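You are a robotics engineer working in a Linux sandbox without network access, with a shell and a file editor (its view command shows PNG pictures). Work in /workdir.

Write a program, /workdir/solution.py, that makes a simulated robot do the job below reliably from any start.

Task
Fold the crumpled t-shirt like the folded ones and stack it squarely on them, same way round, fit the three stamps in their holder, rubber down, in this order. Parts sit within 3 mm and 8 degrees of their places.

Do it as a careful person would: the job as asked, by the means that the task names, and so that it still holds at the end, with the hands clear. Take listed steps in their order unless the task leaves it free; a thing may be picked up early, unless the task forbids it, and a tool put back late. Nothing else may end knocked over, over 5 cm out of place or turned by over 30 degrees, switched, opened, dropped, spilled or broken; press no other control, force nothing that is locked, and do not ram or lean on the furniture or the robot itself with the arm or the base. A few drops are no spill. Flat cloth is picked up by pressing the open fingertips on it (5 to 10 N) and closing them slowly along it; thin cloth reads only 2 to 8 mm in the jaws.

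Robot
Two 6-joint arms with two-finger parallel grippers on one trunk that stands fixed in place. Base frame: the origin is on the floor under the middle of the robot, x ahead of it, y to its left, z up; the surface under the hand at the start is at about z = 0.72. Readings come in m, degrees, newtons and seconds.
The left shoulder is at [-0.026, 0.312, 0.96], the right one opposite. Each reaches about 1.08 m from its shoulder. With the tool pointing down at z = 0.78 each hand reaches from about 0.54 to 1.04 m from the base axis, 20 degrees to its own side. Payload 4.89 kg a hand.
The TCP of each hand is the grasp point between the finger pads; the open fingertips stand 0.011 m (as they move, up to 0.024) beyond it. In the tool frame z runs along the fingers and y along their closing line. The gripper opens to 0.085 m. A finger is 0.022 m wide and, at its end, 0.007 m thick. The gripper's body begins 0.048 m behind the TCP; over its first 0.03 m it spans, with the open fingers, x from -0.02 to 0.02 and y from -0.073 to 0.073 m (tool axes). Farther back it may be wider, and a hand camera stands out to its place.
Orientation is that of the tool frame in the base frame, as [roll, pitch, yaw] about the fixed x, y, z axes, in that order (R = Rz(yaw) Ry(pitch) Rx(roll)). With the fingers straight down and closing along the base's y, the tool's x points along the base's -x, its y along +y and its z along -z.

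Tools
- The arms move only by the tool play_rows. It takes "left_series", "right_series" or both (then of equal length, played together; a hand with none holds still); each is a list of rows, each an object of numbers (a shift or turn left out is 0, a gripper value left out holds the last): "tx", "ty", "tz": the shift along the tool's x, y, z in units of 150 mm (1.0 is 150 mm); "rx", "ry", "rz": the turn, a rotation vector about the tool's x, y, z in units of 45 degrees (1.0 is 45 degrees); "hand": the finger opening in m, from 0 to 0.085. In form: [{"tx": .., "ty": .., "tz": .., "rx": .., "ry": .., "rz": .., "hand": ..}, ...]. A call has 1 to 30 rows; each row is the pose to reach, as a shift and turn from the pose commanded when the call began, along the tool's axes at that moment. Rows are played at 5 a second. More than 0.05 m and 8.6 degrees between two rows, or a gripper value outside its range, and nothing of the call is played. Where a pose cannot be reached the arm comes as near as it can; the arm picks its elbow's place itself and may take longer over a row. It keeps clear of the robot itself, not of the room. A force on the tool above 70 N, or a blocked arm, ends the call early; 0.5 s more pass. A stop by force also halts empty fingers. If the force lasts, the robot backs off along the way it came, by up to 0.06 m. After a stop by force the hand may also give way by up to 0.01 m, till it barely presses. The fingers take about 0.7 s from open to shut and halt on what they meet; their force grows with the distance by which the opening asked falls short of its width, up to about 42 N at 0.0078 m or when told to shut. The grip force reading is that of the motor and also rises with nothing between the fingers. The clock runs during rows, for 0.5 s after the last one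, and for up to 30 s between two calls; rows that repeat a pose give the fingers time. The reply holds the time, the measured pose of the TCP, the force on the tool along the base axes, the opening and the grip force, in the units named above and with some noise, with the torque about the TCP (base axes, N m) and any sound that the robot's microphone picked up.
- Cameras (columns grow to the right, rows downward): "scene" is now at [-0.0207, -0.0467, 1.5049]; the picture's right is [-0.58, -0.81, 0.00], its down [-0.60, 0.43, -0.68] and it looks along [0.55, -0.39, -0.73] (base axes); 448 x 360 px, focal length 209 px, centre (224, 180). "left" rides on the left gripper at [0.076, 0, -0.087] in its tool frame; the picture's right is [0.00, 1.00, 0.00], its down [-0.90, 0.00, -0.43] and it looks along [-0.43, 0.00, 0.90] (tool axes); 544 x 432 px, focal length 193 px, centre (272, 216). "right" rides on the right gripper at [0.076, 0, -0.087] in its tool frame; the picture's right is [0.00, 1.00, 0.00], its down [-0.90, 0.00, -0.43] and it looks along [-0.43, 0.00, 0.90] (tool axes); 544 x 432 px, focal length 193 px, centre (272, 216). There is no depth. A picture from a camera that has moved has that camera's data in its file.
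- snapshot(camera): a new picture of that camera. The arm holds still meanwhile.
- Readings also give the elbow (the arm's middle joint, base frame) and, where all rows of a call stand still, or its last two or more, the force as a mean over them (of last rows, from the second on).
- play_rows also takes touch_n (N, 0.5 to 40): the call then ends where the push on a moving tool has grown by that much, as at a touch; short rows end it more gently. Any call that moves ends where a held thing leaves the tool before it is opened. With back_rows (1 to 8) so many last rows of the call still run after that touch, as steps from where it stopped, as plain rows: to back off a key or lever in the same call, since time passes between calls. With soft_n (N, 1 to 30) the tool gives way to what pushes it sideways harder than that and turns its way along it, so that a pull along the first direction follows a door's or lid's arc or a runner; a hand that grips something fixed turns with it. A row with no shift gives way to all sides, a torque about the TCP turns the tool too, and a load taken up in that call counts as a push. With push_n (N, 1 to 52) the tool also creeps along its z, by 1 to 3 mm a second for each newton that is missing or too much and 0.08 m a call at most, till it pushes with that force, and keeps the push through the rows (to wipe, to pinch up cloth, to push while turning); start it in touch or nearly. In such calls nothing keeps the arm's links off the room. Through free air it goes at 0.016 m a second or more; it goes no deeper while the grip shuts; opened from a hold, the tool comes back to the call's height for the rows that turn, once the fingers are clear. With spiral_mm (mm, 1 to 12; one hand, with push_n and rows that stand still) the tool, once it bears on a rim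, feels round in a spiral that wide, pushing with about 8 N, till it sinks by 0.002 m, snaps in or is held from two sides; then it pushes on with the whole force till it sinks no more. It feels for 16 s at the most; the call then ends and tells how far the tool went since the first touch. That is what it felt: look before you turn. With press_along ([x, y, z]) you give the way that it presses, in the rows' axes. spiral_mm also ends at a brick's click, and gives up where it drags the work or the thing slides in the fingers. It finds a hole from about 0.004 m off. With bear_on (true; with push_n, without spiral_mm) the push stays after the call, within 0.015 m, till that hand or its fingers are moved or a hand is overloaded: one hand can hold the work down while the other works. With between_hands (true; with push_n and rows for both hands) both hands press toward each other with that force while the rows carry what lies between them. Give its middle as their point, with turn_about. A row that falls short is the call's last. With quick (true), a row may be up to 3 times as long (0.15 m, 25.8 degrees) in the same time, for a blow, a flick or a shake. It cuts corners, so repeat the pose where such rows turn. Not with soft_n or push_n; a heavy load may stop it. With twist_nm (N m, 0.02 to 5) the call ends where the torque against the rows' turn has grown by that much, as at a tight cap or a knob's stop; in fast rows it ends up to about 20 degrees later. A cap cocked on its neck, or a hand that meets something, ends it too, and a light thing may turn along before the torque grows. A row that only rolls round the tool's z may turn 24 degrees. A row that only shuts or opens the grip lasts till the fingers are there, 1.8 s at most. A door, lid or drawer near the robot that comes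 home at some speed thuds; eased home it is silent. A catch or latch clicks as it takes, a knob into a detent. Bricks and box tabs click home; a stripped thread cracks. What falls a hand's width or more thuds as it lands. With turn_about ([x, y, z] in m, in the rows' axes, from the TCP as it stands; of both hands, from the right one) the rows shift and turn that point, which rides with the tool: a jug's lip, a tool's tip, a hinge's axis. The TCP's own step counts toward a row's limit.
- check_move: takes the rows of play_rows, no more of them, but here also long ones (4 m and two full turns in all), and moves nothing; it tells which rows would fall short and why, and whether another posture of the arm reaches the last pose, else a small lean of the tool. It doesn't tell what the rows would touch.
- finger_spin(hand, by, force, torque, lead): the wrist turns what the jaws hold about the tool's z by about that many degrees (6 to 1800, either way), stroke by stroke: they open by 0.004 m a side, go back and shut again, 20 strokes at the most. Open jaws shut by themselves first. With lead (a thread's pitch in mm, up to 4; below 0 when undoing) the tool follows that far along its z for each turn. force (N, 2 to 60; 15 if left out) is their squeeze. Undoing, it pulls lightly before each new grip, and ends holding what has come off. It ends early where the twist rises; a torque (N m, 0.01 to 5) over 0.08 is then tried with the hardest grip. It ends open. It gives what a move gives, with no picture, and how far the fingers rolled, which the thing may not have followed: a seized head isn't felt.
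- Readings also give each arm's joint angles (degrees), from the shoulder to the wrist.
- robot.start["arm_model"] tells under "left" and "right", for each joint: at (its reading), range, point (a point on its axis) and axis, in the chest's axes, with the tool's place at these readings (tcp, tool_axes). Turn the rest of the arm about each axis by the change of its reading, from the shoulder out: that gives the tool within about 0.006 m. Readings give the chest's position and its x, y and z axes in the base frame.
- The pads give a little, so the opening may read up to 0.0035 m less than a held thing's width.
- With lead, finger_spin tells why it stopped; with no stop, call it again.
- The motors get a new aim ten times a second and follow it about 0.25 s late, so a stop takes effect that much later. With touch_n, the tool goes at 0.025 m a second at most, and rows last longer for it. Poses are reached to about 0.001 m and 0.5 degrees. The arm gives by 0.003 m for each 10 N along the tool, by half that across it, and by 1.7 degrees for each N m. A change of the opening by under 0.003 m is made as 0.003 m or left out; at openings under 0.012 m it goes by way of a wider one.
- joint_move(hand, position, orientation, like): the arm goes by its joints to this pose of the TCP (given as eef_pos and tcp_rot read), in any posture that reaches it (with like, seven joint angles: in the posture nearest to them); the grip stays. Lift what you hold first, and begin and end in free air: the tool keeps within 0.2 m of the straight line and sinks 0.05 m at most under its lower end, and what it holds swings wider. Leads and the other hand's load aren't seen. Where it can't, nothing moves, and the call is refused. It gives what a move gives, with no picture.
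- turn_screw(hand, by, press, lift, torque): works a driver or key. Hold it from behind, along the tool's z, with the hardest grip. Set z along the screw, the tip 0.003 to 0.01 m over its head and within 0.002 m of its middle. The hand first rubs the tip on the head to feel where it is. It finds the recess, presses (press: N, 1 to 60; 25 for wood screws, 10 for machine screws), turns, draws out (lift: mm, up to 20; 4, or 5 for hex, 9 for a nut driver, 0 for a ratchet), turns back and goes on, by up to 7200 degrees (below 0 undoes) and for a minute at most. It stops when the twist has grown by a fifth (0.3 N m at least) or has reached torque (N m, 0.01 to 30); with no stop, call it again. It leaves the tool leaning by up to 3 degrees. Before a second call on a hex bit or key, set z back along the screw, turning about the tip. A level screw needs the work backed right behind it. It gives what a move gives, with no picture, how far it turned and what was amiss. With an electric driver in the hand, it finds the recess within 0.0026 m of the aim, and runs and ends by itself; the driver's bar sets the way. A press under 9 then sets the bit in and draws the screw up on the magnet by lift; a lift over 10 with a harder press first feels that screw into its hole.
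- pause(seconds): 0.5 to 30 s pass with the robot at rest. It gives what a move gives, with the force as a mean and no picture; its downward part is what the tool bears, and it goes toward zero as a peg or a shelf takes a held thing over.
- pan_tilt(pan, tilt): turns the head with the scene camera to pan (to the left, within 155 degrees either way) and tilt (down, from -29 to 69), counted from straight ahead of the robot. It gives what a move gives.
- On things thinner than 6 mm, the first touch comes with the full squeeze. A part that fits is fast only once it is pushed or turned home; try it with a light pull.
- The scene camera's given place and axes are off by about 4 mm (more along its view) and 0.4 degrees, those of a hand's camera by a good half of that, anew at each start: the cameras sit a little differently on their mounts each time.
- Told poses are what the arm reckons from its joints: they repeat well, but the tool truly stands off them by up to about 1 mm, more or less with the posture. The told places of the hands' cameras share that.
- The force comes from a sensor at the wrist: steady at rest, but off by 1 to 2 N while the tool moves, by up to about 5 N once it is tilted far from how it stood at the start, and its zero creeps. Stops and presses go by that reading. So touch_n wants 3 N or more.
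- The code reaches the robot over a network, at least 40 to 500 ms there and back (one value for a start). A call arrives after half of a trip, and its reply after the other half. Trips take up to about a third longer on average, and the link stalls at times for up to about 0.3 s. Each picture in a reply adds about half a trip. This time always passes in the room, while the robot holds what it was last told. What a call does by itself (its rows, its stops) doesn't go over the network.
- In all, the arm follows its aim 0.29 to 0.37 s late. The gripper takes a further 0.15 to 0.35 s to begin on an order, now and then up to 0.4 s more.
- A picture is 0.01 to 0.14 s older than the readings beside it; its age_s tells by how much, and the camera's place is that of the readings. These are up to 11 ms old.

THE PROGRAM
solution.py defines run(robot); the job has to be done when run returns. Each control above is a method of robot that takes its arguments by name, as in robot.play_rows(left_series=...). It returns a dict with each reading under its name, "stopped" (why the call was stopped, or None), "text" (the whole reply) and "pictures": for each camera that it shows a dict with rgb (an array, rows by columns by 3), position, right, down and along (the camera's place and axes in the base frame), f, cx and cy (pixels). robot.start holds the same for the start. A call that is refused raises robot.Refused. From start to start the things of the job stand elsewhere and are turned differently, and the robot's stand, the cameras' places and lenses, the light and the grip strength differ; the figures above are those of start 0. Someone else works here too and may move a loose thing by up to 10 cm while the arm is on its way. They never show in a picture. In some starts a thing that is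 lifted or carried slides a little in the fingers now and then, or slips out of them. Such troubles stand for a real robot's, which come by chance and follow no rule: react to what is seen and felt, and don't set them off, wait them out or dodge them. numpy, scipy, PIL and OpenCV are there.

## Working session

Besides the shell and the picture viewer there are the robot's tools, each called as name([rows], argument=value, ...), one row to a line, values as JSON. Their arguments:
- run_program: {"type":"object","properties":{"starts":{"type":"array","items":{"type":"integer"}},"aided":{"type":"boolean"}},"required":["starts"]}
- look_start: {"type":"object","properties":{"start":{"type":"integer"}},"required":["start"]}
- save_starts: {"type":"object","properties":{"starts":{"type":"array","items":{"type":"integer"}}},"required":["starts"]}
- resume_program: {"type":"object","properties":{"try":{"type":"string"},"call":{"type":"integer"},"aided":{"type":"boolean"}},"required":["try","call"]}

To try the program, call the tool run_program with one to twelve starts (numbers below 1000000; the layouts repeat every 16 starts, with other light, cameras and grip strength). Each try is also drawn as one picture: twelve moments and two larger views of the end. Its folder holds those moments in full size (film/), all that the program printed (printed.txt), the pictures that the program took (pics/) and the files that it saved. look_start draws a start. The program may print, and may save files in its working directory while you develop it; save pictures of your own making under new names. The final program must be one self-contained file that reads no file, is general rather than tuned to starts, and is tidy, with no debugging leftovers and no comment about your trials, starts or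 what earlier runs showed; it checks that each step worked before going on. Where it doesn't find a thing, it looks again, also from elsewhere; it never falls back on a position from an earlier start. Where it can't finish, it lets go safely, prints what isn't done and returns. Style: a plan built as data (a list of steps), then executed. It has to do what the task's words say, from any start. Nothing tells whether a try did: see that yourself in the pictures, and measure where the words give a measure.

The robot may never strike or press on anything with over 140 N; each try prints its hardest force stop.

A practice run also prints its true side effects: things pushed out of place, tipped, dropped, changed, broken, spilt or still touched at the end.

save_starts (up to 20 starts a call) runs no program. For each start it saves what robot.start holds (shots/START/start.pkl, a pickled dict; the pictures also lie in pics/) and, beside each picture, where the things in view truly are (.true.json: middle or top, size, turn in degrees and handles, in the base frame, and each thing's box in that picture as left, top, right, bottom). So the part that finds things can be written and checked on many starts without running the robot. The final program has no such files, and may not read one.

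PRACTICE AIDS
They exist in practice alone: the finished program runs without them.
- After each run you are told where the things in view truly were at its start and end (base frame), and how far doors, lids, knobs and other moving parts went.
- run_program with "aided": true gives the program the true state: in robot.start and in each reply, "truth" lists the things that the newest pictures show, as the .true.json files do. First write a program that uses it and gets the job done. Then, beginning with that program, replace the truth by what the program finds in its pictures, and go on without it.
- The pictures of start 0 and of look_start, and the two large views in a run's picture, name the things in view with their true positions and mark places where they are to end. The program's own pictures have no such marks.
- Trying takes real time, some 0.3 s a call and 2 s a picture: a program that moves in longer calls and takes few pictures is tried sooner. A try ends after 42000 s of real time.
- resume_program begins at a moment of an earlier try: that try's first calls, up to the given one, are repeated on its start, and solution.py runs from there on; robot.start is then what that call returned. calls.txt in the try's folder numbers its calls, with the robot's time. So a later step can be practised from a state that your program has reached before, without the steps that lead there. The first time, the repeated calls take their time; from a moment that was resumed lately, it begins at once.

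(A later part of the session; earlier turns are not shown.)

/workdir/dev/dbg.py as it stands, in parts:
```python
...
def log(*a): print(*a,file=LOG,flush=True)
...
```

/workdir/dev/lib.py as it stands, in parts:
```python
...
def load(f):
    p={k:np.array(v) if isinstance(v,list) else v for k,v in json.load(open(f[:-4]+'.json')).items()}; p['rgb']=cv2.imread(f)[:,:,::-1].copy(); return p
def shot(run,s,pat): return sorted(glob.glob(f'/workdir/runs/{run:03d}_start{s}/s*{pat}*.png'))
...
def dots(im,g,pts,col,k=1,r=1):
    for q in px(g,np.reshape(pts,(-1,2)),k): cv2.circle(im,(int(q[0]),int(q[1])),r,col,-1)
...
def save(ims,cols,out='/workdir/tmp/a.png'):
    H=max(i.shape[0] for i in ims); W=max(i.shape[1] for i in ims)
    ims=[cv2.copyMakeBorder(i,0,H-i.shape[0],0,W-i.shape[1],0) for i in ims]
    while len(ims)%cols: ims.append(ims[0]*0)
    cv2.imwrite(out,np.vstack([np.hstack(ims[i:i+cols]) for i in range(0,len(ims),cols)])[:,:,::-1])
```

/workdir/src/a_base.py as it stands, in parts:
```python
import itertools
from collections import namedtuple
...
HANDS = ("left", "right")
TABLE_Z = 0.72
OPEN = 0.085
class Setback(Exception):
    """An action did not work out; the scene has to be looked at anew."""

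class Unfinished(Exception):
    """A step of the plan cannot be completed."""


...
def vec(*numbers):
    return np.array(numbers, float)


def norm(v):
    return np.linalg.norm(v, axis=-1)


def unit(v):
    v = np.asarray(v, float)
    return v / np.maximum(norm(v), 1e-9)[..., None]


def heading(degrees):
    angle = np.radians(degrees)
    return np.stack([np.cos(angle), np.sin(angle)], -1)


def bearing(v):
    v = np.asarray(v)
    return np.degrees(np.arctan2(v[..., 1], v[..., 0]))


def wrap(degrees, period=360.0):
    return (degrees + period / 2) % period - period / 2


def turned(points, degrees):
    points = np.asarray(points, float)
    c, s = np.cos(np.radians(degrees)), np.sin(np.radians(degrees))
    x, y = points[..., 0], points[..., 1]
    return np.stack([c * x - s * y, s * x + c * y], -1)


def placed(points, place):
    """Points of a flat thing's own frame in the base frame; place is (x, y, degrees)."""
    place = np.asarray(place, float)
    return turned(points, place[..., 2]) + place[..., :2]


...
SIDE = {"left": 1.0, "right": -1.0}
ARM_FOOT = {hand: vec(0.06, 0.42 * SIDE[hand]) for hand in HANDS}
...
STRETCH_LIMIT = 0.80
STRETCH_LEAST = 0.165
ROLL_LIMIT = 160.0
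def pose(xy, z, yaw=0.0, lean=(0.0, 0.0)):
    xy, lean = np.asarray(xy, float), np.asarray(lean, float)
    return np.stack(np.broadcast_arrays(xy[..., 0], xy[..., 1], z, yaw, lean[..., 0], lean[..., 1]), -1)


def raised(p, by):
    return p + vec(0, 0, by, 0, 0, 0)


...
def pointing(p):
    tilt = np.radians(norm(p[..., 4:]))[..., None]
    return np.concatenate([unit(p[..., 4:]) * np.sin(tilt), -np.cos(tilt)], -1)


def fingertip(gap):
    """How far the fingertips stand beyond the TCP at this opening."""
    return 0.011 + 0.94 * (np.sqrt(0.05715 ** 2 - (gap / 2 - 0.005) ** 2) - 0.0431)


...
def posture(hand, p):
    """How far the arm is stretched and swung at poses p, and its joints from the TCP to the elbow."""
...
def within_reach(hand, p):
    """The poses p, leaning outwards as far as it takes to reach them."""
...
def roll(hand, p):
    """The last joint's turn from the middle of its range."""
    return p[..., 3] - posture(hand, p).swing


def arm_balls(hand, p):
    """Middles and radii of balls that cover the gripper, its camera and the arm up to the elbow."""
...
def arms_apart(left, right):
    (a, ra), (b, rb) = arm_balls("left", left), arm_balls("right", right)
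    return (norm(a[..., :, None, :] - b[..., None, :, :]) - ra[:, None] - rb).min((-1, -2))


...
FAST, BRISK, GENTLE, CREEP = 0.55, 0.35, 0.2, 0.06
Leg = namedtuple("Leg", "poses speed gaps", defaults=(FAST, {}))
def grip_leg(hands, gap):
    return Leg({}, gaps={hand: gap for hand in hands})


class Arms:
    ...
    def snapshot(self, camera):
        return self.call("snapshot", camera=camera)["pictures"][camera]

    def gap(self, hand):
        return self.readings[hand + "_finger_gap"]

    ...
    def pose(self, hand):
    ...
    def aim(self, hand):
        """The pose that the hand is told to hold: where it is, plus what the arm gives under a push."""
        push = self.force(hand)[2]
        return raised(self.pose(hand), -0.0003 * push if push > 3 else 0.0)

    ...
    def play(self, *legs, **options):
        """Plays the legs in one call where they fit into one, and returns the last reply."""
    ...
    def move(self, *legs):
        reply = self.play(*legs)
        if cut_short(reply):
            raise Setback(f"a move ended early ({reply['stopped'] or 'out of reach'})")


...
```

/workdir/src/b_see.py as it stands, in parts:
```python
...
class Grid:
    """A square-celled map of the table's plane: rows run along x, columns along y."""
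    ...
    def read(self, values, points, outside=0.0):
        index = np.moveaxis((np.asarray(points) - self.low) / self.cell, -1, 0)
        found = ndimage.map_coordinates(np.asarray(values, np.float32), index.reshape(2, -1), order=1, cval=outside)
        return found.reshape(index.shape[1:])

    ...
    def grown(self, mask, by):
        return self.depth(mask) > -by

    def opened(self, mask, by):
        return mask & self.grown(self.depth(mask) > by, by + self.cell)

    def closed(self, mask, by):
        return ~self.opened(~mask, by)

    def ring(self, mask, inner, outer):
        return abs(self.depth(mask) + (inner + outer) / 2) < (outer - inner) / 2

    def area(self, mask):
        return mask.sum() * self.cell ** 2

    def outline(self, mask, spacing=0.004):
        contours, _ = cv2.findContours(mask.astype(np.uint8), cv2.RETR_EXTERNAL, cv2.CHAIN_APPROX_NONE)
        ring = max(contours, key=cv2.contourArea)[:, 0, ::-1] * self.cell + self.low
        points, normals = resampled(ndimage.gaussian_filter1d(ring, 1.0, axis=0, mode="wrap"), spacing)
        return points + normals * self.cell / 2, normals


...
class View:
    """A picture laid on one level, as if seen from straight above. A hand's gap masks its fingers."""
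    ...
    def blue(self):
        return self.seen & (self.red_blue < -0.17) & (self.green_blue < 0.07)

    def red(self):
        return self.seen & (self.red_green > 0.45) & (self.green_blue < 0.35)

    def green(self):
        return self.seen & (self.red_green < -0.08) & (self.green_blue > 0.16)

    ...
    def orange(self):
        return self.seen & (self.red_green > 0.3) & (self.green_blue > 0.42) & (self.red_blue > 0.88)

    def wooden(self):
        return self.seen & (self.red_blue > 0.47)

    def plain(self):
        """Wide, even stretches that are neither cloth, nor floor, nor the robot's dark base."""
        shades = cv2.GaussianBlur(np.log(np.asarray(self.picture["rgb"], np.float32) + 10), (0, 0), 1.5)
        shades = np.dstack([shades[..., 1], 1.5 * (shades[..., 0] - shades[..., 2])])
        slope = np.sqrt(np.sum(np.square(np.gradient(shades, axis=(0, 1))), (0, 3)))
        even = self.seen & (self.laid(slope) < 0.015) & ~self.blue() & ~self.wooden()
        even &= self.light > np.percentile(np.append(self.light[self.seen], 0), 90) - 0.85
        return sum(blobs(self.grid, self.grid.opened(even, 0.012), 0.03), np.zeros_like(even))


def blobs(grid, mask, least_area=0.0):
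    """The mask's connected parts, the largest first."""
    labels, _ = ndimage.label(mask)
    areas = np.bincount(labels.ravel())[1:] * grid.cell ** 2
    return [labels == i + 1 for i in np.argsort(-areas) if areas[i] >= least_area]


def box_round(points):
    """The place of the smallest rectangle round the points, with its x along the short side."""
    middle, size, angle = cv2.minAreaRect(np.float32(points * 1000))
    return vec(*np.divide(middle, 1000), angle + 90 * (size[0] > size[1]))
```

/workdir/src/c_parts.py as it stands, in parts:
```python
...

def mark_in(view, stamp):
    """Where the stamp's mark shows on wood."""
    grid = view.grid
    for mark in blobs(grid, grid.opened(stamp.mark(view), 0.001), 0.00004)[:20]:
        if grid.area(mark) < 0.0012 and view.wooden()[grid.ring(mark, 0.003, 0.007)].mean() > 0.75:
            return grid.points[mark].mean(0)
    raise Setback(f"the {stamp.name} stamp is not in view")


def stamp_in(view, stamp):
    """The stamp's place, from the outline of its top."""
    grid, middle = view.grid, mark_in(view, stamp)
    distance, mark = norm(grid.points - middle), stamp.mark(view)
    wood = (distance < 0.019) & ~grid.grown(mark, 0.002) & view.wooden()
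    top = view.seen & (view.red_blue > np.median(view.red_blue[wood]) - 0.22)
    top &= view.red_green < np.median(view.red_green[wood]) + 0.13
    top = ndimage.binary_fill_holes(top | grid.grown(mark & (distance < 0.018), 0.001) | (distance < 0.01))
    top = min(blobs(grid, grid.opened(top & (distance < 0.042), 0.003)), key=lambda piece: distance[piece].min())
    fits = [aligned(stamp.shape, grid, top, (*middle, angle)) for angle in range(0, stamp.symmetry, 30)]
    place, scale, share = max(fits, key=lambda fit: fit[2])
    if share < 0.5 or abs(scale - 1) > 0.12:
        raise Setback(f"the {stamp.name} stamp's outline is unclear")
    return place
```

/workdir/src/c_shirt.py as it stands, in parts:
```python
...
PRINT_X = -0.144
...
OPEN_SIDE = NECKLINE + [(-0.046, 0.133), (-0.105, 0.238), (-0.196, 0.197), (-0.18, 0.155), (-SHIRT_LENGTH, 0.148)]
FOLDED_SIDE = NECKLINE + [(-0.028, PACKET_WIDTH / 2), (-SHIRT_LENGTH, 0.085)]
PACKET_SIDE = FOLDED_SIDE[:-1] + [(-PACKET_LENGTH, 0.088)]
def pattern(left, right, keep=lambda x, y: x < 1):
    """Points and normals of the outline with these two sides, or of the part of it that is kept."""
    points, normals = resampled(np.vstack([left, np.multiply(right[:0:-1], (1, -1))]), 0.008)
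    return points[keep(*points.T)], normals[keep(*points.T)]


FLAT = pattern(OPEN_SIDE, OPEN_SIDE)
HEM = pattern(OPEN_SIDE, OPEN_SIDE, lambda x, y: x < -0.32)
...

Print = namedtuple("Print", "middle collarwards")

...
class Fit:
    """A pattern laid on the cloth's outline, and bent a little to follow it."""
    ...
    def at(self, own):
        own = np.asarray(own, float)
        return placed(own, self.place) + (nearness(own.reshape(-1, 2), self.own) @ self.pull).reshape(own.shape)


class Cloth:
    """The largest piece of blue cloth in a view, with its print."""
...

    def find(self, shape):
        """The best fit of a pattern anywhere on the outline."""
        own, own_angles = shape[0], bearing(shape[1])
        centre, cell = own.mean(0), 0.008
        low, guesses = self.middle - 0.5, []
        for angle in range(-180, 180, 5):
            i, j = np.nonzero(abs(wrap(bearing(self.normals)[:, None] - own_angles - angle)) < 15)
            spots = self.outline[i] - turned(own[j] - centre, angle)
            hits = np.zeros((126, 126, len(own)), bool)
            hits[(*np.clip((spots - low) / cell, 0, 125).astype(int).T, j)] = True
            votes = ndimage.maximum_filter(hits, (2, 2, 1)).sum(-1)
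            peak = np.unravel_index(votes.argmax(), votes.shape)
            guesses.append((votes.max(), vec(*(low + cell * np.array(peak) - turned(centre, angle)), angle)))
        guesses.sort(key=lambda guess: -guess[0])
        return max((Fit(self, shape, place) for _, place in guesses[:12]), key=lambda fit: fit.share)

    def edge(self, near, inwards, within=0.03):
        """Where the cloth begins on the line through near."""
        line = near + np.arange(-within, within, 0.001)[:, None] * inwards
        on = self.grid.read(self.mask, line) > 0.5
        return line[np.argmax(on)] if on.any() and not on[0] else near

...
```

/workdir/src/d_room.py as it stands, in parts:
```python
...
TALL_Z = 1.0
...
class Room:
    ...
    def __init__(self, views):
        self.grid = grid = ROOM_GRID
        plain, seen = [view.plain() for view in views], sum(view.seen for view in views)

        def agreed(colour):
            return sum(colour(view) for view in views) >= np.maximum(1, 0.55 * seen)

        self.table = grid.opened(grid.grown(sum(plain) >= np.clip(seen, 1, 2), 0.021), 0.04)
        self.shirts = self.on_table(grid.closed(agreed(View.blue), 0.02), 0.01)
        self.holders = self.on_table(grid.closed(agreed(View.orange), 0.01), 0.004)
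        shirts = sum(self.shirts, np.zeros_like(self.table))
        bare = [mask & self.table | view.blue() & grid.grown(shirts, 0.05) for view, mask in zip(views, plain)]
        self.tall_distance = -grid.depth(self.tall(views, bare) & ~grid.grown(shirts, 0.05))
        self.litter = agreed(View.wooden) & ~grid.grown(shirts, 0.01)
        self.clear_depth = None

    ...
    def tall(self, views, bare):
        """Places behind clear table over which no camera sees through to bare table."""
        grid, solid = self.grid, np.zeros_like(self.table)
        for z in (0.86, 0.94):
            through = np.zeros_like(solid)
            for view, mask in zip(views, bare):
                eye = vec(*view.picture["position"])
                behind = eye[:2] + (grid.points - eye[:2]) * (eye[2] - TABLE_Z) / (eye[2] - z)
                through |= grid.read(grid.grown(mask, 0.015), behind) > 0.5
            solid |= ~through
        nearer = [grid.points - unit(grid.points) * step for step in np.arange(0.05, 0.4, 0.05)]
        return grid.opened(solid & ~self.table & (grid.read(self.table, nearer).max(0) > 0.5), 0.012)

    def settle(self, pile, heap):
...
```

View /workdir/tmp/a.png

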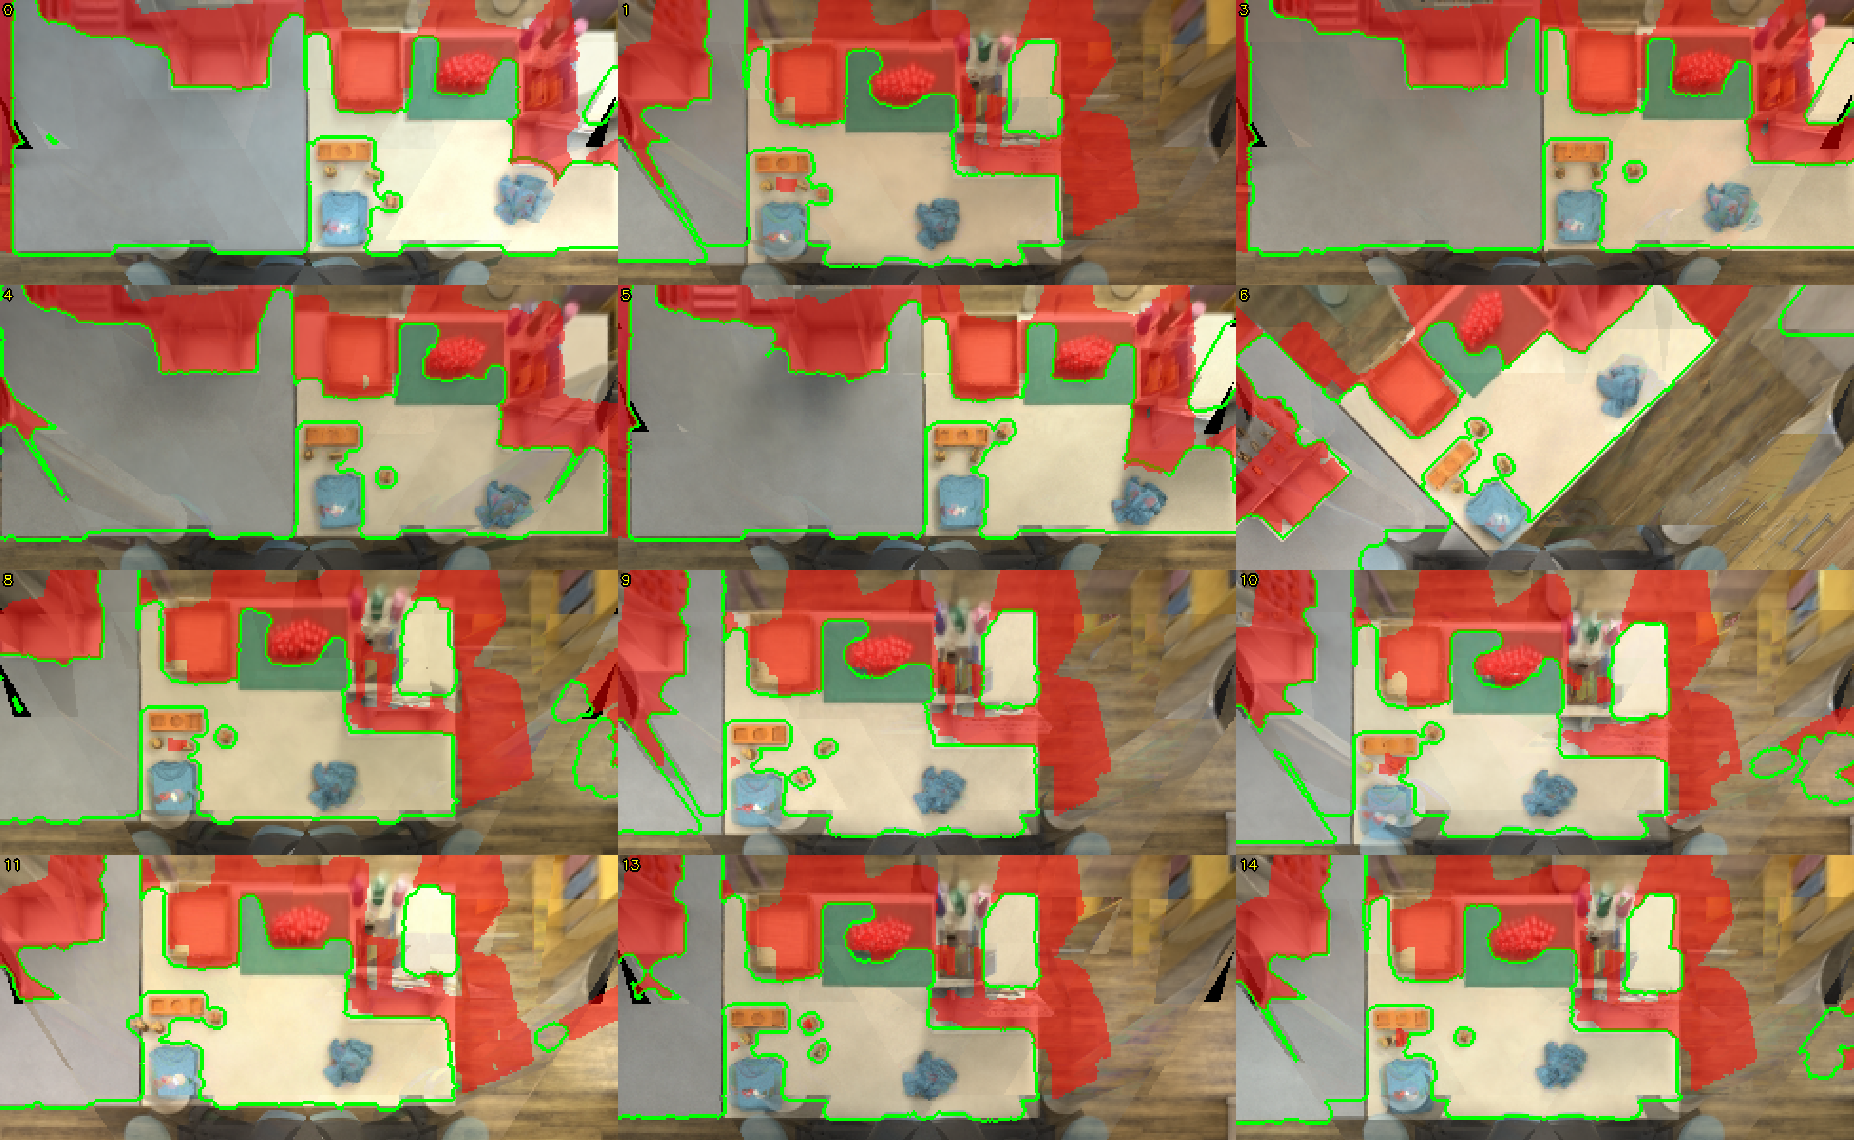

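```bash
cd /workdir; python - <<'E'
s=open('src/d_room.py').read()
s=s.replace('''        return grid.opened(solid & ~self.table & (grid.read(self.table, nearer).max(0) > 0.5), 0.012)
''','''        solid = grid.opened(solid & ~self.table & (grid.read(self.table, nearer).max(0) > 0.5), 0.012)
        return joined(blobs(grid, solid, 0.007), grid)
''')
s=s.replace("shirts = sum(self.shirts, np.zeros_like(self.table))","shirts, holders = joined(self.shirts, grid), joined(self.holders, grid)")
s=s.replace("self.tall(views, bare) & ~grid.grown(shirts, 0.05))","self.tall(views, bare) & ~grid.grown(shirts | holders, 0.05))")
open('src/d_room.py','w').write(s)
s=open('src/b_see.py').read()
s=s.replace("return sum(blobs(self.grid, self.grid.opened(even, 0.012), 0.03), np.zeros_like(even))","return joined(blobs(self.grid, self.grid.opened(even, 0.012), 0.03), self.grid)")
s=s.replace('''def box_round(points):''','''def joined(pieces, grid):
    return sum(pieces, np.zeros(grid.points.shape[:2], bool))


def box_round(points):''')
open('src/b_see.py','w').write(s)
E
cat > src/e_ways.py <<'E'


# ---------------------------------------------------------------- finding room for the arms
# A track is a row of poses of the closed fingertips, and begins where they take hold. Choices of
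# tracks come as an array (choice, track, pose, 6). A way gives each track a hand and its TCP poses.
# A margin is the distance by which something keeps within its limits.

PARKED = {hand: pose((0.34, 0.78 * SIDE[hand]), 1.22, 30 * SIDE[hand]) for hand in HANDS}
AMPLE = 0.06
BETWEEN = 4

Way = namedtuple("Way", "poses margin")


def tracks_at(tracks, places):
    """Tracks given in a thing's own frame, for each of its places."""
    tracks, places = np.asarray(tracks), np.reshape(places, (-1, 1, 1, 3))
    return pose(placed(tracks[..., :2], places), tracks[..., 2], tracks[..., 3] + places[..., 2],
                turned(tracks[..., 4:], places[..., 2]))


def chained(first, choices):
    """The same first part of the tracks before each choice of their second part."""
    first = np.asarray(first)
    return np.concatenate([np.broadcast_to(first, choices.shape[:1] + first.shape), choices], 2)


def soft_least(*margins):
    margins = np.clip(np.broadcast_arrays(*margins, AMPLE), -1, 1)
    return -0.012 * np.log(np.exp(-margins / 0.012).sum(0))


def filled(hand, poses, pivots=None):
    """The poses with others in between, on arcs round the pivots or else round the arm's foot."""
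    facing = 0.0 if pivots is None else 90 * SIDE[hand]
    pivots = np.broadcast_to(ARM_FOOT[hand] if pivots is None else pivots, poses[:, :2].shape)
    out = poses[:, :2] - pivots
    columns = [*pivots.T, norm(out), wrap(bearing(out) - facing) + facing, *poses[:, 2:].T]
    steps = np.arange((len(poses) - 1) * BETWEEN + 1) / BETWEEN
    x, y, radius, angle, *rest = (np.interp(steps, np.arange(len(poses)), column) for column in columns)
    return np.column_stack([np.stack([x, y], -1) + radius[:, None] * heading(angle), *rest])


def arm_margin(room, hand, p):
    """The arm's margin to its limits and to tall things."""
    stretch = posture(hand, p).stretch
    margins = [STRETCH_LIMIT + 0.01 - stretch, stretch - STRETCH_LEAST, 0.002 * (ROLL_LIMIT - abs(roll(hand, p)))]
    if room:
        middles, radii = arm_balls(hand, p)
        beside = np.maximum(room.grid.read(room.tall_distance, middles[..., :2], 1.0), 0)
        margins.append((np.hypot(beside, np.maximum(middles[..., 2] - TALL_Z, 0)) - radii).min(-1))
    return np.min(margins, 0)


def both_margin(room, poses):
    poses = {**PARKED, **poses}
    apart = arms_apart(poses["left"], poses["right"]) + 0.012
    return np.minimum(apart, np.minimum(*(arm_margin(room, hand, poses[hand]) for hand in HANDS)))


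def hand_poses(room, hand, tracks, role, flip, may_lean):
    """One hand's TCP poses for one track of each choice, and their margins."""
    tips = tracks[:, role]
    poses = tips.copy()
    for _ in range(2):
        poses[..., :3] = tips[..., :3] - fingertip(0) * pointing(poses)
        if may_lean:
            poses[:, 1:] = within_reach(hand, poses[:, 1:])
    poses[..., 3] += flip
    if tracks.shape[1] == 2:
        across = wrap(bearing(SIDE[hand] * (tips - tracks[:, 1 - role])) - 90)
        poses[..., 3] = np.unwrap(poses[..., 3] - across, period=360) + across
        poses[..., 3] -= 360 * np.round(roll(hand, poses).mean(-1, keepdims=True) / 360)
    else:
        poses[..., 3] -= 360 * np.round(roll(hand, poses) / 360)
    awkward = 0.0004 * norm(poses[..., 4:] - tips[..., 4:]).max(-1) + 0.00003 * abs(roll(hand, poses)).max(-1)
    awkward += 0.0001 * abs(np.diff(poses[..., 3])).sum(-1)
    return poses, np.minimum(arm_margin(room, hand, poses).min(-1), AMPLE - awkward)


def ways_for(room, tracks, hands=HANDS, flips=(0, 180), may_lean=True):
    """All choices of tracks, for each way of sharing them out to the hands and of turning these."""
    for order in itertools.permutations(hands, tracks.shape[1]):
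        variants = [[hand_poses(room, hand, tracks, role, flip, may_lean) for flip in flips]
                    for role, hand in enumerate(order)]
        for chosen in itertools.product(*variants):
            poses, margins = dict(zip(order, (p for p, _ in chosen))), [margin for _, margin in chosen]
            if len(order) == 2:
                hopeful, apart = np.minimum(*margins) > -0.04, np.full(len(tracks), -0.2)
                apart[hopeful] = arms_apart(poses["left"][hopeful], poses["right"][hopeful]).min(-1) + 0.012
                margins.append(apart)
            yield Way(poses, soft_least(*margins))


def margins_of(room, tracks, places):
    """The best margin that tracks in a thing's own frame have at each of its places."""
    return np.max([way.margin for way in ways_for(room, tracks_at(tracks, places))], 0)


def best_way(room, tracks, merits=AMPLE, **options):
    """The best way through one of the choices, filled in; merits are other margins of the choices."""
    ways = list(ways_for(room, np.asarray(tracks), **options))
    scores = soft_least([way.margin for way in ways], merits)
    best = (-np.inf, None)
    for index in np.argsort(-scores, axis=None)[:25]:
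        variant, choice = np.unravel_index(index, scores.shape)
        poses = {hand: p[choice] for hand, p in ways[variant].poses.items()}
        pivots = sum(poses.values())[:, :2] / 2 if len(poses) == 2 else None
        poses = {hand: filled(hand, p, pivots) for hand, p in poses.items()}
        if options.get("may_lean", True):
            poses = {hand: np.vstack([p[:1], within_reach(hand, p[1:])]) for hand, p in poses.items()}
        margin = both_margin(room, poses).min()
        best = max(best, (min(margin, scores[variant, choice]), Way(poses, margin)), key=lambda pair: pair[0])
    return best[1]


def route(room, here, goals):
    """Rows of poses for both hands through free air: the plainest route that has room."""
    wanted, best = min(0.015, both_margin(room, here), both_margin(room, goals)) - 0.004, (-np.inf, None)
    for plainest in range(3):
        for height in (0.9, 1.07, 1.25):
            up, over = ({hand: within_reach(hand, raised(p, max(0, height - p[2]))) for hand, p in ends.items()}
                        for ends in (here, goals))
            detours = ([[]],
                       [[{**up, hand: over[hand]}] for hand in HANDS],
                       [[{**up, hand: PARKED[hand]}, {**over, hand: PARKED[hand]}] for hand in HANDS] + [[PARKED]])
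            for detour in detours[plainest]:
                stations = [here, up, *detour, over, goals]
                poses = {hand: filled(hand, np.array([station[hand] for station in stations])) for hand in HANDS}
                poses = {hand: np.vstack([within_reach(hand, p[:-1]), p[-1:]]) for hand, p in poses.items()}
                margin = both_margin(room, poses).min()
                if margin > wanted:
                    return poses
                best = max(best, (margin, poses), key=lambda pair: pair[0])
    return best[1]


def legs_of(poses, speed, first=0, last=None):
    """The legs between two of the poses that were filled in."""
    count = len(next(iter(poses.values()))) if last is None else last * BETWEEN + 1
    return [Leg({hand: p[i] for hand, p in poses.items()}, speed) for i in range(first * BETWEEN + 1, count)]
E
cat > src/f_worker.py <<'E'


# ---------------------------------------------------------------- looking and handling

CAMERA_BACK = 0.076
EMPTY_GAP = 0.0006
PINCH_PUSH = 6


class Worker(Arms):
    """The two arms, and what is known of the room and the things in it."""

    def __init__(self, robot):
        super().__init__(robot)
        self.room = self.pile = self.holder = self.flat_places = None
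        self.shirt = self.shirt_place = self.cloth = None
        self.taken_at = {}

    def travel(self, goals, gaps={}):
        """Takes hands through free air to these poses; a hand that has none is parked."""
        poses = route(self.room, {hand: self.pose(hand) for hand in HANDS}, {**PARKED, **goals})
        legs = legs_of(poses, FAST)
        legs[BETWEEN] = legs[BETWEEN]._replace(gaps=gaps)
        self.move(*legs)

    def view(self, hand, middle, z, half, cell):
        return View(self.snapshot(hand), Grid(middle - half, middle + half, cell), z, self.gap(hand))

    def look(self, middle, height, z=TABLE_Z, half=0.42, cell=0.002, turn=0):
        """A view of the place from the hand that gets over it best."""
        choices = []
        for hand, lean in itertools.product(HANDS, range(0, 60, 5)):
            outwards = unit(middle - ARM_FOOT[hand])
            p = pose(middle, z, bearing(outwards) / 2 + turn, outwards * lean)
            p[:3] -= height * pointing(p)
            choices.append((min(both_margin(self.room, {hand: p}), 0.03) - 0.0003 * lean, hand, p))
        _, hand, p = max(choices, key=lambda choice: choice[0])
        self.travel({hand: p}, {hand: OPEN})
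        return self.view(hand, middle, z, half, cell)

    def look_closely(self, middle, z, half, cell):
        """Two views from straight above and from opposite sides, so that the camera's errors cancel."""
        choices = []
        for hand, turn in itertools.product(HANDS, range(-60, 61, 15)):
            swing = posture(hand, pose(middle, z)).swing
            yaws = swing + turn + vec(-90, 90)
            poses = pose(middle + CAMERA_BACK * heading(yaws), z + 0.115, yaws)
            choices.append((both_margin(self.room, {hand: poses}).min() - 0.0001 * abs(turn), hand, poses))
        _, hand, poses = max(choices, key=lambda choice: choice[0])
        for p in sorted(poses, key=lambda p: abs(p[3] - self.pose(hand)[3])):
            self.travel({hand: p}, {hand: OPEN})
            yield self.view(hand, middle, z, half, cell)

    def pinch(self, way, span=0.04):
        """Presses the open fingertips on the cloth's edge and closes them along it, the inner one resting."""
        todo = {hand: poses[0] for hand, poses in way.poses.items()}
        inwards = {hand: np.append(unit(p[4:]), np.zeros(4)) for hand, p in todo.items()}
        self.taken_at = dict(todo)
        for attempt in range(3):
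            opening = dict.fromkeys(todo, span)
            down = {hand: raised(p, 0.003 + fingertip(span) - fingertip(0)) + inwards[hand] * (0.008 * attempt - span / 2)
                    for hand, p in todo.items()}
            if attempt == 0:
                self.travel({hand: raised(p, 0.05) for hand, p in down.items()}, opening)
            else:
                self.move(grip_leg(todo, span), Leg({hand: raised(p, 0.02) for hand, p in down.items()}, GENTLE))
            self.move(Leg(down, 0.1))
            if attempt == 0:
                self.check_cloth_unmoved(next(iter(todo)))
            rest = {hand: self.aim(hand) for hand in todo}
            closing = [Leg({hand: p + inwards[hand] * span / 2 * share for hand, p in rest.items()}, span / 1.1,
                           dict.fromkeys(todo, span * (1 - share))) for share in (1 / 3, 2 / 3, 1)]
            self.play(*[grip_leg(todo, span)] * 3, *closing, grip_leg(todo, 0.0), push_n=PINCH_PUSH)
            todo = {hand: p for hand, p in todo.items() if self.gap(hand) < EMPTY_GAP}
            if not todo:
                return
        raise Setback("the fingers caught no cloth")

    def check_cloth_unmoved(self, hand):
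        view = self.view(hand, self.pose(hand)[:2], self.cloth.view.z, 0.09, 0.003)
        depth = self.cloth.grid.read(self.cloth.grid.depth(self.cloth.mask), view.grid.points)
        gone = view.seen & (depth > 0.012) & (view.red_blue > -0.1) & ~(view.red() | view.green())
        come = view.blue() & (depth < -0.03)
        self.unmoved = (view.grid.area(gone), view.grid.area(come))

    def carry(self, *legs):
        """Moves what the hands hold, and makes sure that they still do."""
        self.move(*legs)
        if any(self.gap(hand) < EMPTY_GAP for hand in self.taken_at):
            raise Setback("it slipped out of the fingers")

    def release(self, gap=0.03):
        """Opens the fingers and draws them back along themselves, then up."""
        back = {hand: self.pose(hand) for hand in self.taken_at}
        for p in back.values():
            p[:3] -= 0.04 * pointing(p)
        self.taken_at = {}
        self.move(grip_leg(back, gap), Leg(back, 0.12), Leg({hand: raised(p, 0.05) for hand, p in back.items()}, BRISK))

    def let_go(self):
        """Sets down whatever is still held, where it was taken, and lifts the hands off."""
        held = {hand: p for hand, p in self.taken_at.items() if self.gap(hand) > EMPTY_GAP}
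        aloft = any(self.pose(hand)[2] > p[2] + 0.03 for hand, p in held.items())
        with contextlib.suppress(Setback):
            if aloft:
                height = max(self.pose(hand)[2] for hand in held)
                self.travel({hand: within_reach(hand, raised(p, height - p[2])) for hand, p in held.items()})
                self.play(Leg({hand: raised(p, 0.03) for hand, p in held.items()}, GENTLE))
        with contextlib.suppress(Setback):
            if self.taken_at:
                self.release(min(OPEN, max(self.gap(hand) for hand in self.taken_at) + 0.025))
E
sed -i 's/^import itertools/import contextlib\nimport itertools/' src/a_base.py
```

```text
(no output)
```

```bash
cd /workdir; python - <<'E'
s=open('src/a_base.py').read()
s=s.replace('''class Unfinished(Exception):
    """A step of the plan cannot be completed."""''','''class Spoilt(Setback):
    """What earlier steps had achieved is lost."""''')
open('src/a_base.py','w').write(s)

s=open('src/e_ways.py').read()
s=s.replace("for height in (0.9, 1.07, 1.25):","for height in (0.93, 1.07, 1.25) if room else (1.2,):")
open('src/e_ways.py','w').write(s)

s=open('src/c_parts.py').read()
a=s.index('def mark_in'); b=s.index('    distance, mark =')
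s=s[:a]+'''def marks_in(view, stamp):
    """The places where the stamp's mark shows on wood."""
    grid, wood = view.grid, view.wooden() & ~view.red() & ~view.orange()
    marks = blobs(grid, grid.opened(stamp.mark(view), 0.001), 0.00004)[:20]
    return [grid.points[mark].mean(0) for mark in marks
            if grid.area(mark) < 0.0012 and wood[grid.ring(mark, 0.003, 0.007)].mean() > 0.6]


def mark_near(view, stamp, near, within):
    for mark in marks_in(view, stamp):
        if norm(mark - near) < within:
            return mark
    raise Setback(f"the {stamp.name} stamp is not where it was seen")


def stamp_in(view, stamp, near):
    """The stamp's place, from the outline of its top."""
    grid, middle = view.grid, mark_near(view, stamp, near, 0.04)
'''+s[b:]
open('src/c_parts.py','w').write(s)

s=open('src/c_shirt.py').read()
a=s.index('FLAT = pattern'); b=s.index('Print = namedtuple')
s=s[:a]+'''def sleeveless(x, y):
    return (x < -0.22) | (abs(y) < 0.115)


FLAT = pattern(OPEN_SIDE, OPEN_SIDE)
HEM = pattern(OPEN_SIDE, OPEN_SIDE, lambda x, y: x < -0.32)
SHOULDERS = pattern(OPEN_SIDE, OPEN_SIDE, lambda x, y: (x > -0.07) & (abs(y) < 0.16))
BODY = pattern(OPEN_SIDE, OPEN_SIDE, sleeveless)
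HALF_OPEN = pattern(FOLDED_SIDE, OPEN_SIDE, sleeveless)
STRIP = pattern(FOLDED_SIDE, FOLDED_SIDE)
PACKET = pattern(PACKET_SIDE, PACKET_SIDE)

'''+s[b:]
s=s.replace('''    def find(self, shape):
        """The best fit of a pattern anywhere on the outline."""''','''    def find(self, shape, angles=range(-180, 180, 5)):
        """The best fit of a pattern anywhere on the outline."""''').replace("for angle in range(-180, 180, 5):","for angle in angles:")
s=s.replace('''    def edge(self, near''','''    def packet(self):
        """The fit of the folded shirt's outline, print up, or None."""
        if self.print:
            origin = self.print.middle - PRINT_X * self.print.collarwards
            return Fit(self, PACKET, (*origin, bearing(self.print.collarwards)))

    def tips(self):
        """The points of the outline that stand out from the cloth's bulk, the farthest out first."""
        depth = self.grid.depth(self.mask)
        out = -self.grid.read(self.grid.depth(depth > 0.6 * depth.max()), self.outline)
        peaks = np.flatnonzero(out == ndimage.maximum_filter1d(out, 15, mode="wrap"))
        return self.outline[peaks[np.argsort(-out[peaks])]]

    def ends(self):
        """The two ends of a drawn-out shirt; where the print shows, those on the collar's side."""
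        spans = norm(self.outline[:, None] - self.outline)
        ends = self.outline[list(np.unravel_index(spans.argmax(), spans.shape))]
        along = unit(ends[0] - ends[1])
        aside = turned(along, 90)
        if self.print and abs(aside @ self.print.collarwards) > 0.6:
            aside *= 0.6 * np.sign(aside @ self.print.collarwards)
            ends = self.outline[[np.argmax(self.outline @ (way * along + aside)) for way in (1, -1)]]
        return ends

    def edge(self, near''')
open('src/c_shirt.py','w').write(s)

s=open('src/f_worker.py').read()
s=s.replace('''        self.room = self.pile = self.holder = self.flat_places = None
        self.shirt = self.shirt_place = self.cloth = None
        self.taken_at = {}
''','''        self.vantages, self.overviews = itertools.cycle(VANTAGES), []
        self.room = self.pile = self.holder = self.flat_places = None
        self.shirt_near = self.shirt_angle = self.cloth = None
        self.way = None
''')
s=s.replace('''PINCH_PUSH = 6
''','''PINCH_PUSH = 6
VANTAGES = [(0.40, 0.80, 1.28), (0.62, 0.72, 1.22), (0.62, 0.25, 1.25), (0.42, 0.22, 1.28),
            (0.30, 0.90, 1.25), (0.50, 0.50, 1.32), (0.75, 0.45, 1.15)]
''')
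s=s.replace('''        legs = legs_of(poses, FAST)
        legs[BETWEEN] = legs[BETWEEN]._replace(gaps=gaps)
        self.move(*legs)''','''        self.move(*legs_of(poses, BRISK, 0, 1), *legs_of(poses, FAST, 1, -2, gaps), *legs_of(poses, BRISK, -2, -1, gaps))''')
a=s.index('    def look_closely'); b=s.index('        _, hand, poses = max(choices')
s=s[:a]+'''    def look_closely(self, middle, z, half, cell, yaw=90.0):
        """Two views from straight above and from opposite sides, so that the camera's errors cancel."""
        choices = []
        for hand, turn in itertools.product(HANDS, range(-75, 91, 15)):
            yaws = yaw + turn + vec(0, 180)
            poses = pose(middle + CAMERA_BACK * heading(yaws), z + 0.115, yaws)
            poses[:, 3] -= 360 * np.round(roll(hand, poses) / 360)
            choices.append((min(both_margin(self.room, {hand: poses}).min(), 0.03) - 0.0003 * abs(turn), hand, poses))
'''+s[b:]
s=s.replace('''        self.taken_at = dict(todo)
''','')
s=s.replace('''            if attempt == 0:
                self.travel({hand: raised(p, 0.05) for hand, p in down.items()}, opening)
            else:
                self.move(grip_leg(todo, span), Leg({hand: raised(p, 0.02) for hand, p in down.items()}, GENTLE))
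            self.move(Leg(down, 0.1))
            if attempt == 0:
                self.check_cloth_unmoved(next(iter(todo)))
''','''            if attempt == 0:
                self.travel({hand: raised(p, 0.05) for hand, p in down.items()}, dict.fromkeys(todo, span))
                self.move(Leg(down, 0.1))
                self.check_cloth_unmoved(next(iter(todo)))
                self.way, self.cloth = way, None
            else:
                self.move(grip_leg(todo, span), Leg({hand: raised(p, 0.02) for hand, p in down.items()}, GENTLE),
                          Leg(down, 0.1))
''').replace("            opening = dict.fromkeys(todo, span)\n","")
a=s.index('    def carry')
s=s[:a]+'''    def carry(self, *legs):
        """Moves what the hands hold, and makes sure that they still do."""
        self.move(*legs)
        if any(self.gap(hand) < EMPTY_GAP for hand in self.way.poses):
            raise Setback("it slipped out of the fingers")

    def release(self, by=0.026):
        """Opens the fingers and draws them back along themselves, then up."""
        back, self.way = {hand: self.pose(hand) for hand in self.way.poses}, None
        for p in back.values():
            p[:3] -= 0.04 * pointing(p)
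        self.move(Leg({}, gaps={hand: min(self.gap(hand) + by, OPEN) for hand in back}), Leg(back, 0.12),
                  Leg({hand: raised(p, 0.05) for hand, p in back.items()}, BRISK))

    def let_go(self):
        """Takes whatever is still held back along its way, and sets it down where it lay."""
        self.cloth = None
        if not self.way:
            return
        poses = self.way.poses
        off = sum(norm(p[:, :3] - self.pose(hand)[:3]) for hand, p in poses.items())
        back = [Leg({hand: raised(p[i], 0.006) for hand, p in poses.items()}, GENTLE) for i in range(off.argmin(), -1, -1)]
        with contextlib.suppress(Setback):
            if len(back) > 1 and any(self.gap(hand) > EMPTY_GAP for hand in poses):
                self.play(*back)
        with contextlib.suppress(Setback):
            self.release(0.02)
'''
open('src/f_worker.py','w').write(s)
s=open('src/e_ways.py').read()
a=s.index('def legs_of')
s=s[:a]+'''def legs_of(poses, speed, first=0, last=-1, gaps={}):
    """The legs through filled poses, from one of the original poses to a later one."""
    stations = range(0, len(next(iter(poses.values()))), BETWEEN)
    return [Leg({hand: p[i + 1] for hand, p in poses.items()}, speed, gaps) for i in range(stations[first], stations[last])]
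'''
open('src/e_ways.py','w').write(s)
E
cat > tmp/v6.py <<'E'
exec(open('/workdir/dev/lib.py').read())
ims=[]
for f in [shot(7,s,'heap')[0] for s in (1,2,9,12,13,14)]+[shot(7,s,'wedge')[0] for s in (1,2,9,12,13,14)]:
    p=load(f); o=p['own'][:,:2]; c=(o.min(0)+o.max(0))/2
    v=View(p,Grid(c-.28,c+.28,.002),.728,.085); cl=Cloth(v); im=up(v.rgb); g=v.grid
    dots(im,g,o[:4],(0,0,0),r=2)
    if 'heap' in f:
        for t,col in zip(cl.tips(),((255,0,0),(255,255,0),(0,255,0))): dots(im,g,t,col,r=3)
    else: dots(im,g,cl.ends(),(255,0,0),r=3)
    if cl.print: dots(im,g,[cl.print.middle+cl.print.collarwards*k for k in (0,.01,.02,.03,.04)],(0,0,255),r=2)
    ims.append(im)
n=0
for d in sorted(glob.glob('/workdir/shots/*')):
    st=pickle.load(open(d+'/start.pkl','rb'))
    for cam in HANDS:
        for t in json.load(open(f'{d}/pics/000_{cam}.true.json'))['things']:
            if t['name']=='blue t-shirt':
                c=vec(*t['centre'][:2]); p=st['pictures'][cam]
                if norm(c-p['position'][:2])>.2: continue
                cl=Cloth(View(p,Grid(c-.28,c+.28,.002),.728,.085))
                if cl.whole: print(d.split('/')[-1],cam[0],np.round(norm(cl.tips()[:3]-t['own_corners'][3][:2])*1000),end='; ')
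save(ims,6)
E
python tmp/v6.py
```

```text
12 r [ 10. 191.  82.]; 24 r [123.  10.  85.]; 25 r [ 12. 127. 217.]; 28 r [ 92.   5. 221.]; 33 r [ 89.  13. 212.]; 44 r [  8.  86. 191.]; 9 r [ 10. 209. 118.]; 
```

View /workdir/tmp/a.png

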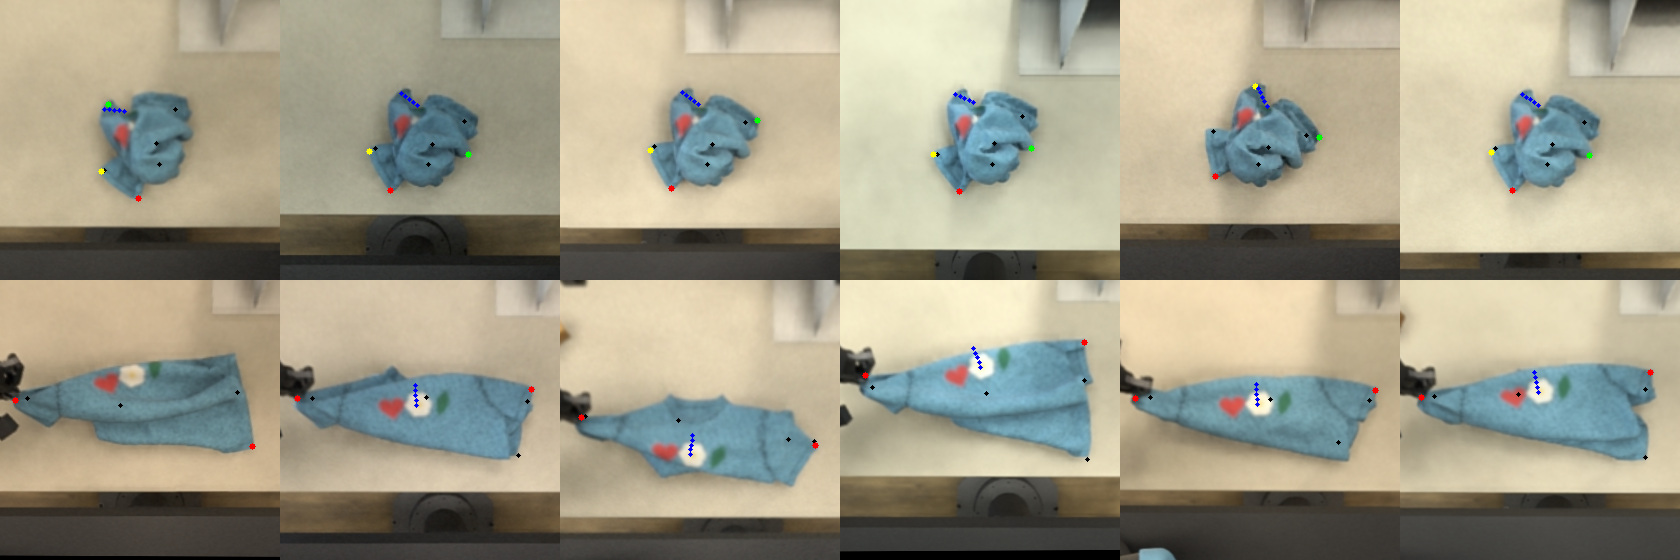

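```bash
cd /workdir; python - <<'E'
s=open('src/c_shirt.py').read()
s=s.replace("BODY = pattern(","CUFF = pattern(OPEN_SIDE, OPEN_SIDE, lambda x, y: (y > 0.165) & (0.91 * y - 0.41 * x > 0.228))\nBODY = pattern(")
open('src/c_shirt.py','w').write(s)
E
cat > tmp/v7.py <<'E'
exec(open('/workdir/dev/lib.py').read())
f=shot(7,1,'wedge')[0]; p=load(f); o=p['own'][:,:2]; c=(o.min(0)+o.max(0))/2
v=View(p,Grid(c-.28,c+.28,.002),.728,.085); g=v.grid; b=blobs(g,g.opened(v.blue(),.003))[0]
marks=ndimage.binary_fill_holes(g.closed(b,.06))&~b&v.seen; print([g.area(x) for x in blobs(g,marks&v.red())], g.area(v.red()&(norm(g.points-c)<.15)))
h=blobs(g,marks&v.red())[0]; heart=g.points[h].mean(0); print(heart,c)
for f in [shot(7,s,'heap')[0] for s in (1,2,9,12,13,14)]:
    p=load(f); o=p['own'][:,:2]; c=(o.min(0)+o.max(0))/2
    cl=Cloth(View(p,Grid(c-.28,c+.28,.002),.728,.085)); ft=cl.find(CUFF); print('%.2f'%ft.share,np.round(1000*norm(ft.at((-.105,.238))-o[3])),end='; ')
for d in sorted(glob.glob('/workdir/shots/*')):
    st=pickle.load(open(d+'/start.pkl','rb'))
    for cam in HANDS:
        for t in json.load(open(f'{d}/pics/000_{cam}.true.json'))['things']:
            if t['name']=='blue t-shirt':
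                c=vec(*t['centre'][:2]); p=st['pictures'][cam]
                if norm(c-p['position'][:2])>.3: continue
                cl=Cloth(View(p,Grid(c-.28,c+.28,.002),.728,.085)); ft=cl.find(CUFF)
                if cl.whole: print(d.split('/')[-1],cam[0],'%.2f'%ft.share,np.round(norm(ft.at((-.105,.238))-t['own_corners'][3][:2])*1000),end='; ')
E
python tmp/v7.py
```

```text
[np.float64(0.0006079999999999999)] 0.001028
[0.4019 0.093 ] [0.3335 0.0245]
0.99 13.0; 1.00 19.0; 0.99 15.0; 0.98 13.0; 0.99 17.0; 0.99 14.0; 11 r 1.00 16.0; 12 r 1.00 14.0; 24 r 1.00 14.0; 25 r 1.00 15.0; 27 r 1.00 14.0; 28 r 1.00 9.0; 3 r 1.00 17.0; 33 r 0.99 18.0; 43 r 1.00 17.0; 44 r 1.00 12.0; 7 r 1.00 20.0; 8 r 1.00 15.0; 9 r 1.00 14.0; 
```

```bash
cd /workdir; cat > tmp/v7.py <<'E'
exec(open('/workdir/dev/lib.py').read())
f=shot(7,1,'wedge')[0]; p=load(f); o=p['own'][:,:2]; c=(o.min(0)+o.max(0))/2
v=View(p,Grid(c-.28,c+.28,.002),.728,.085); g=v.grid; b=blobs(g,g.opened(v.blue(),.003))[0]
cl=g.closed(b,.06); marks=ndimage.binary_fill_holes(cl)&~b&v.seen
print(g.area(b),g.area(cl),[(round(g.area(x),5),g.points[x].mean(0)) for x in blobs(g,marks,.0001)],Cloth(v).print, g.area(v.seen)/.56**2)
print(v.seen[np.argmin(abs(g.points[:,0,0]-.415))].astype(int)[::6])
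E
python tmp/v7.py
```

```text
0.054076 0.056476 [(np.float64(0.0012), array([0.3997, 0.094 ])), (np.float64(0.00038), array([0.4038, 0.0313])), (np.float64(0.00028), array([0.3287, 0.1271])), (np.float64(0.00022), array([ 0.4265, -0.0088])), (np.float64(0.00015), array([0.3684, 0.2818])), (np.float64(0.00012), array([0.3386, 0.1788]))] None 0.9745535714285712
[1 1 1 1 1 1 1 1 1 1 1 1 1 1 1 1 1 1 1 1 1 1 1 1 1 1 1 1 1 1 1 1 1 1 1 1 1 1 1 1 1 1 1 1 1 1 1]
```

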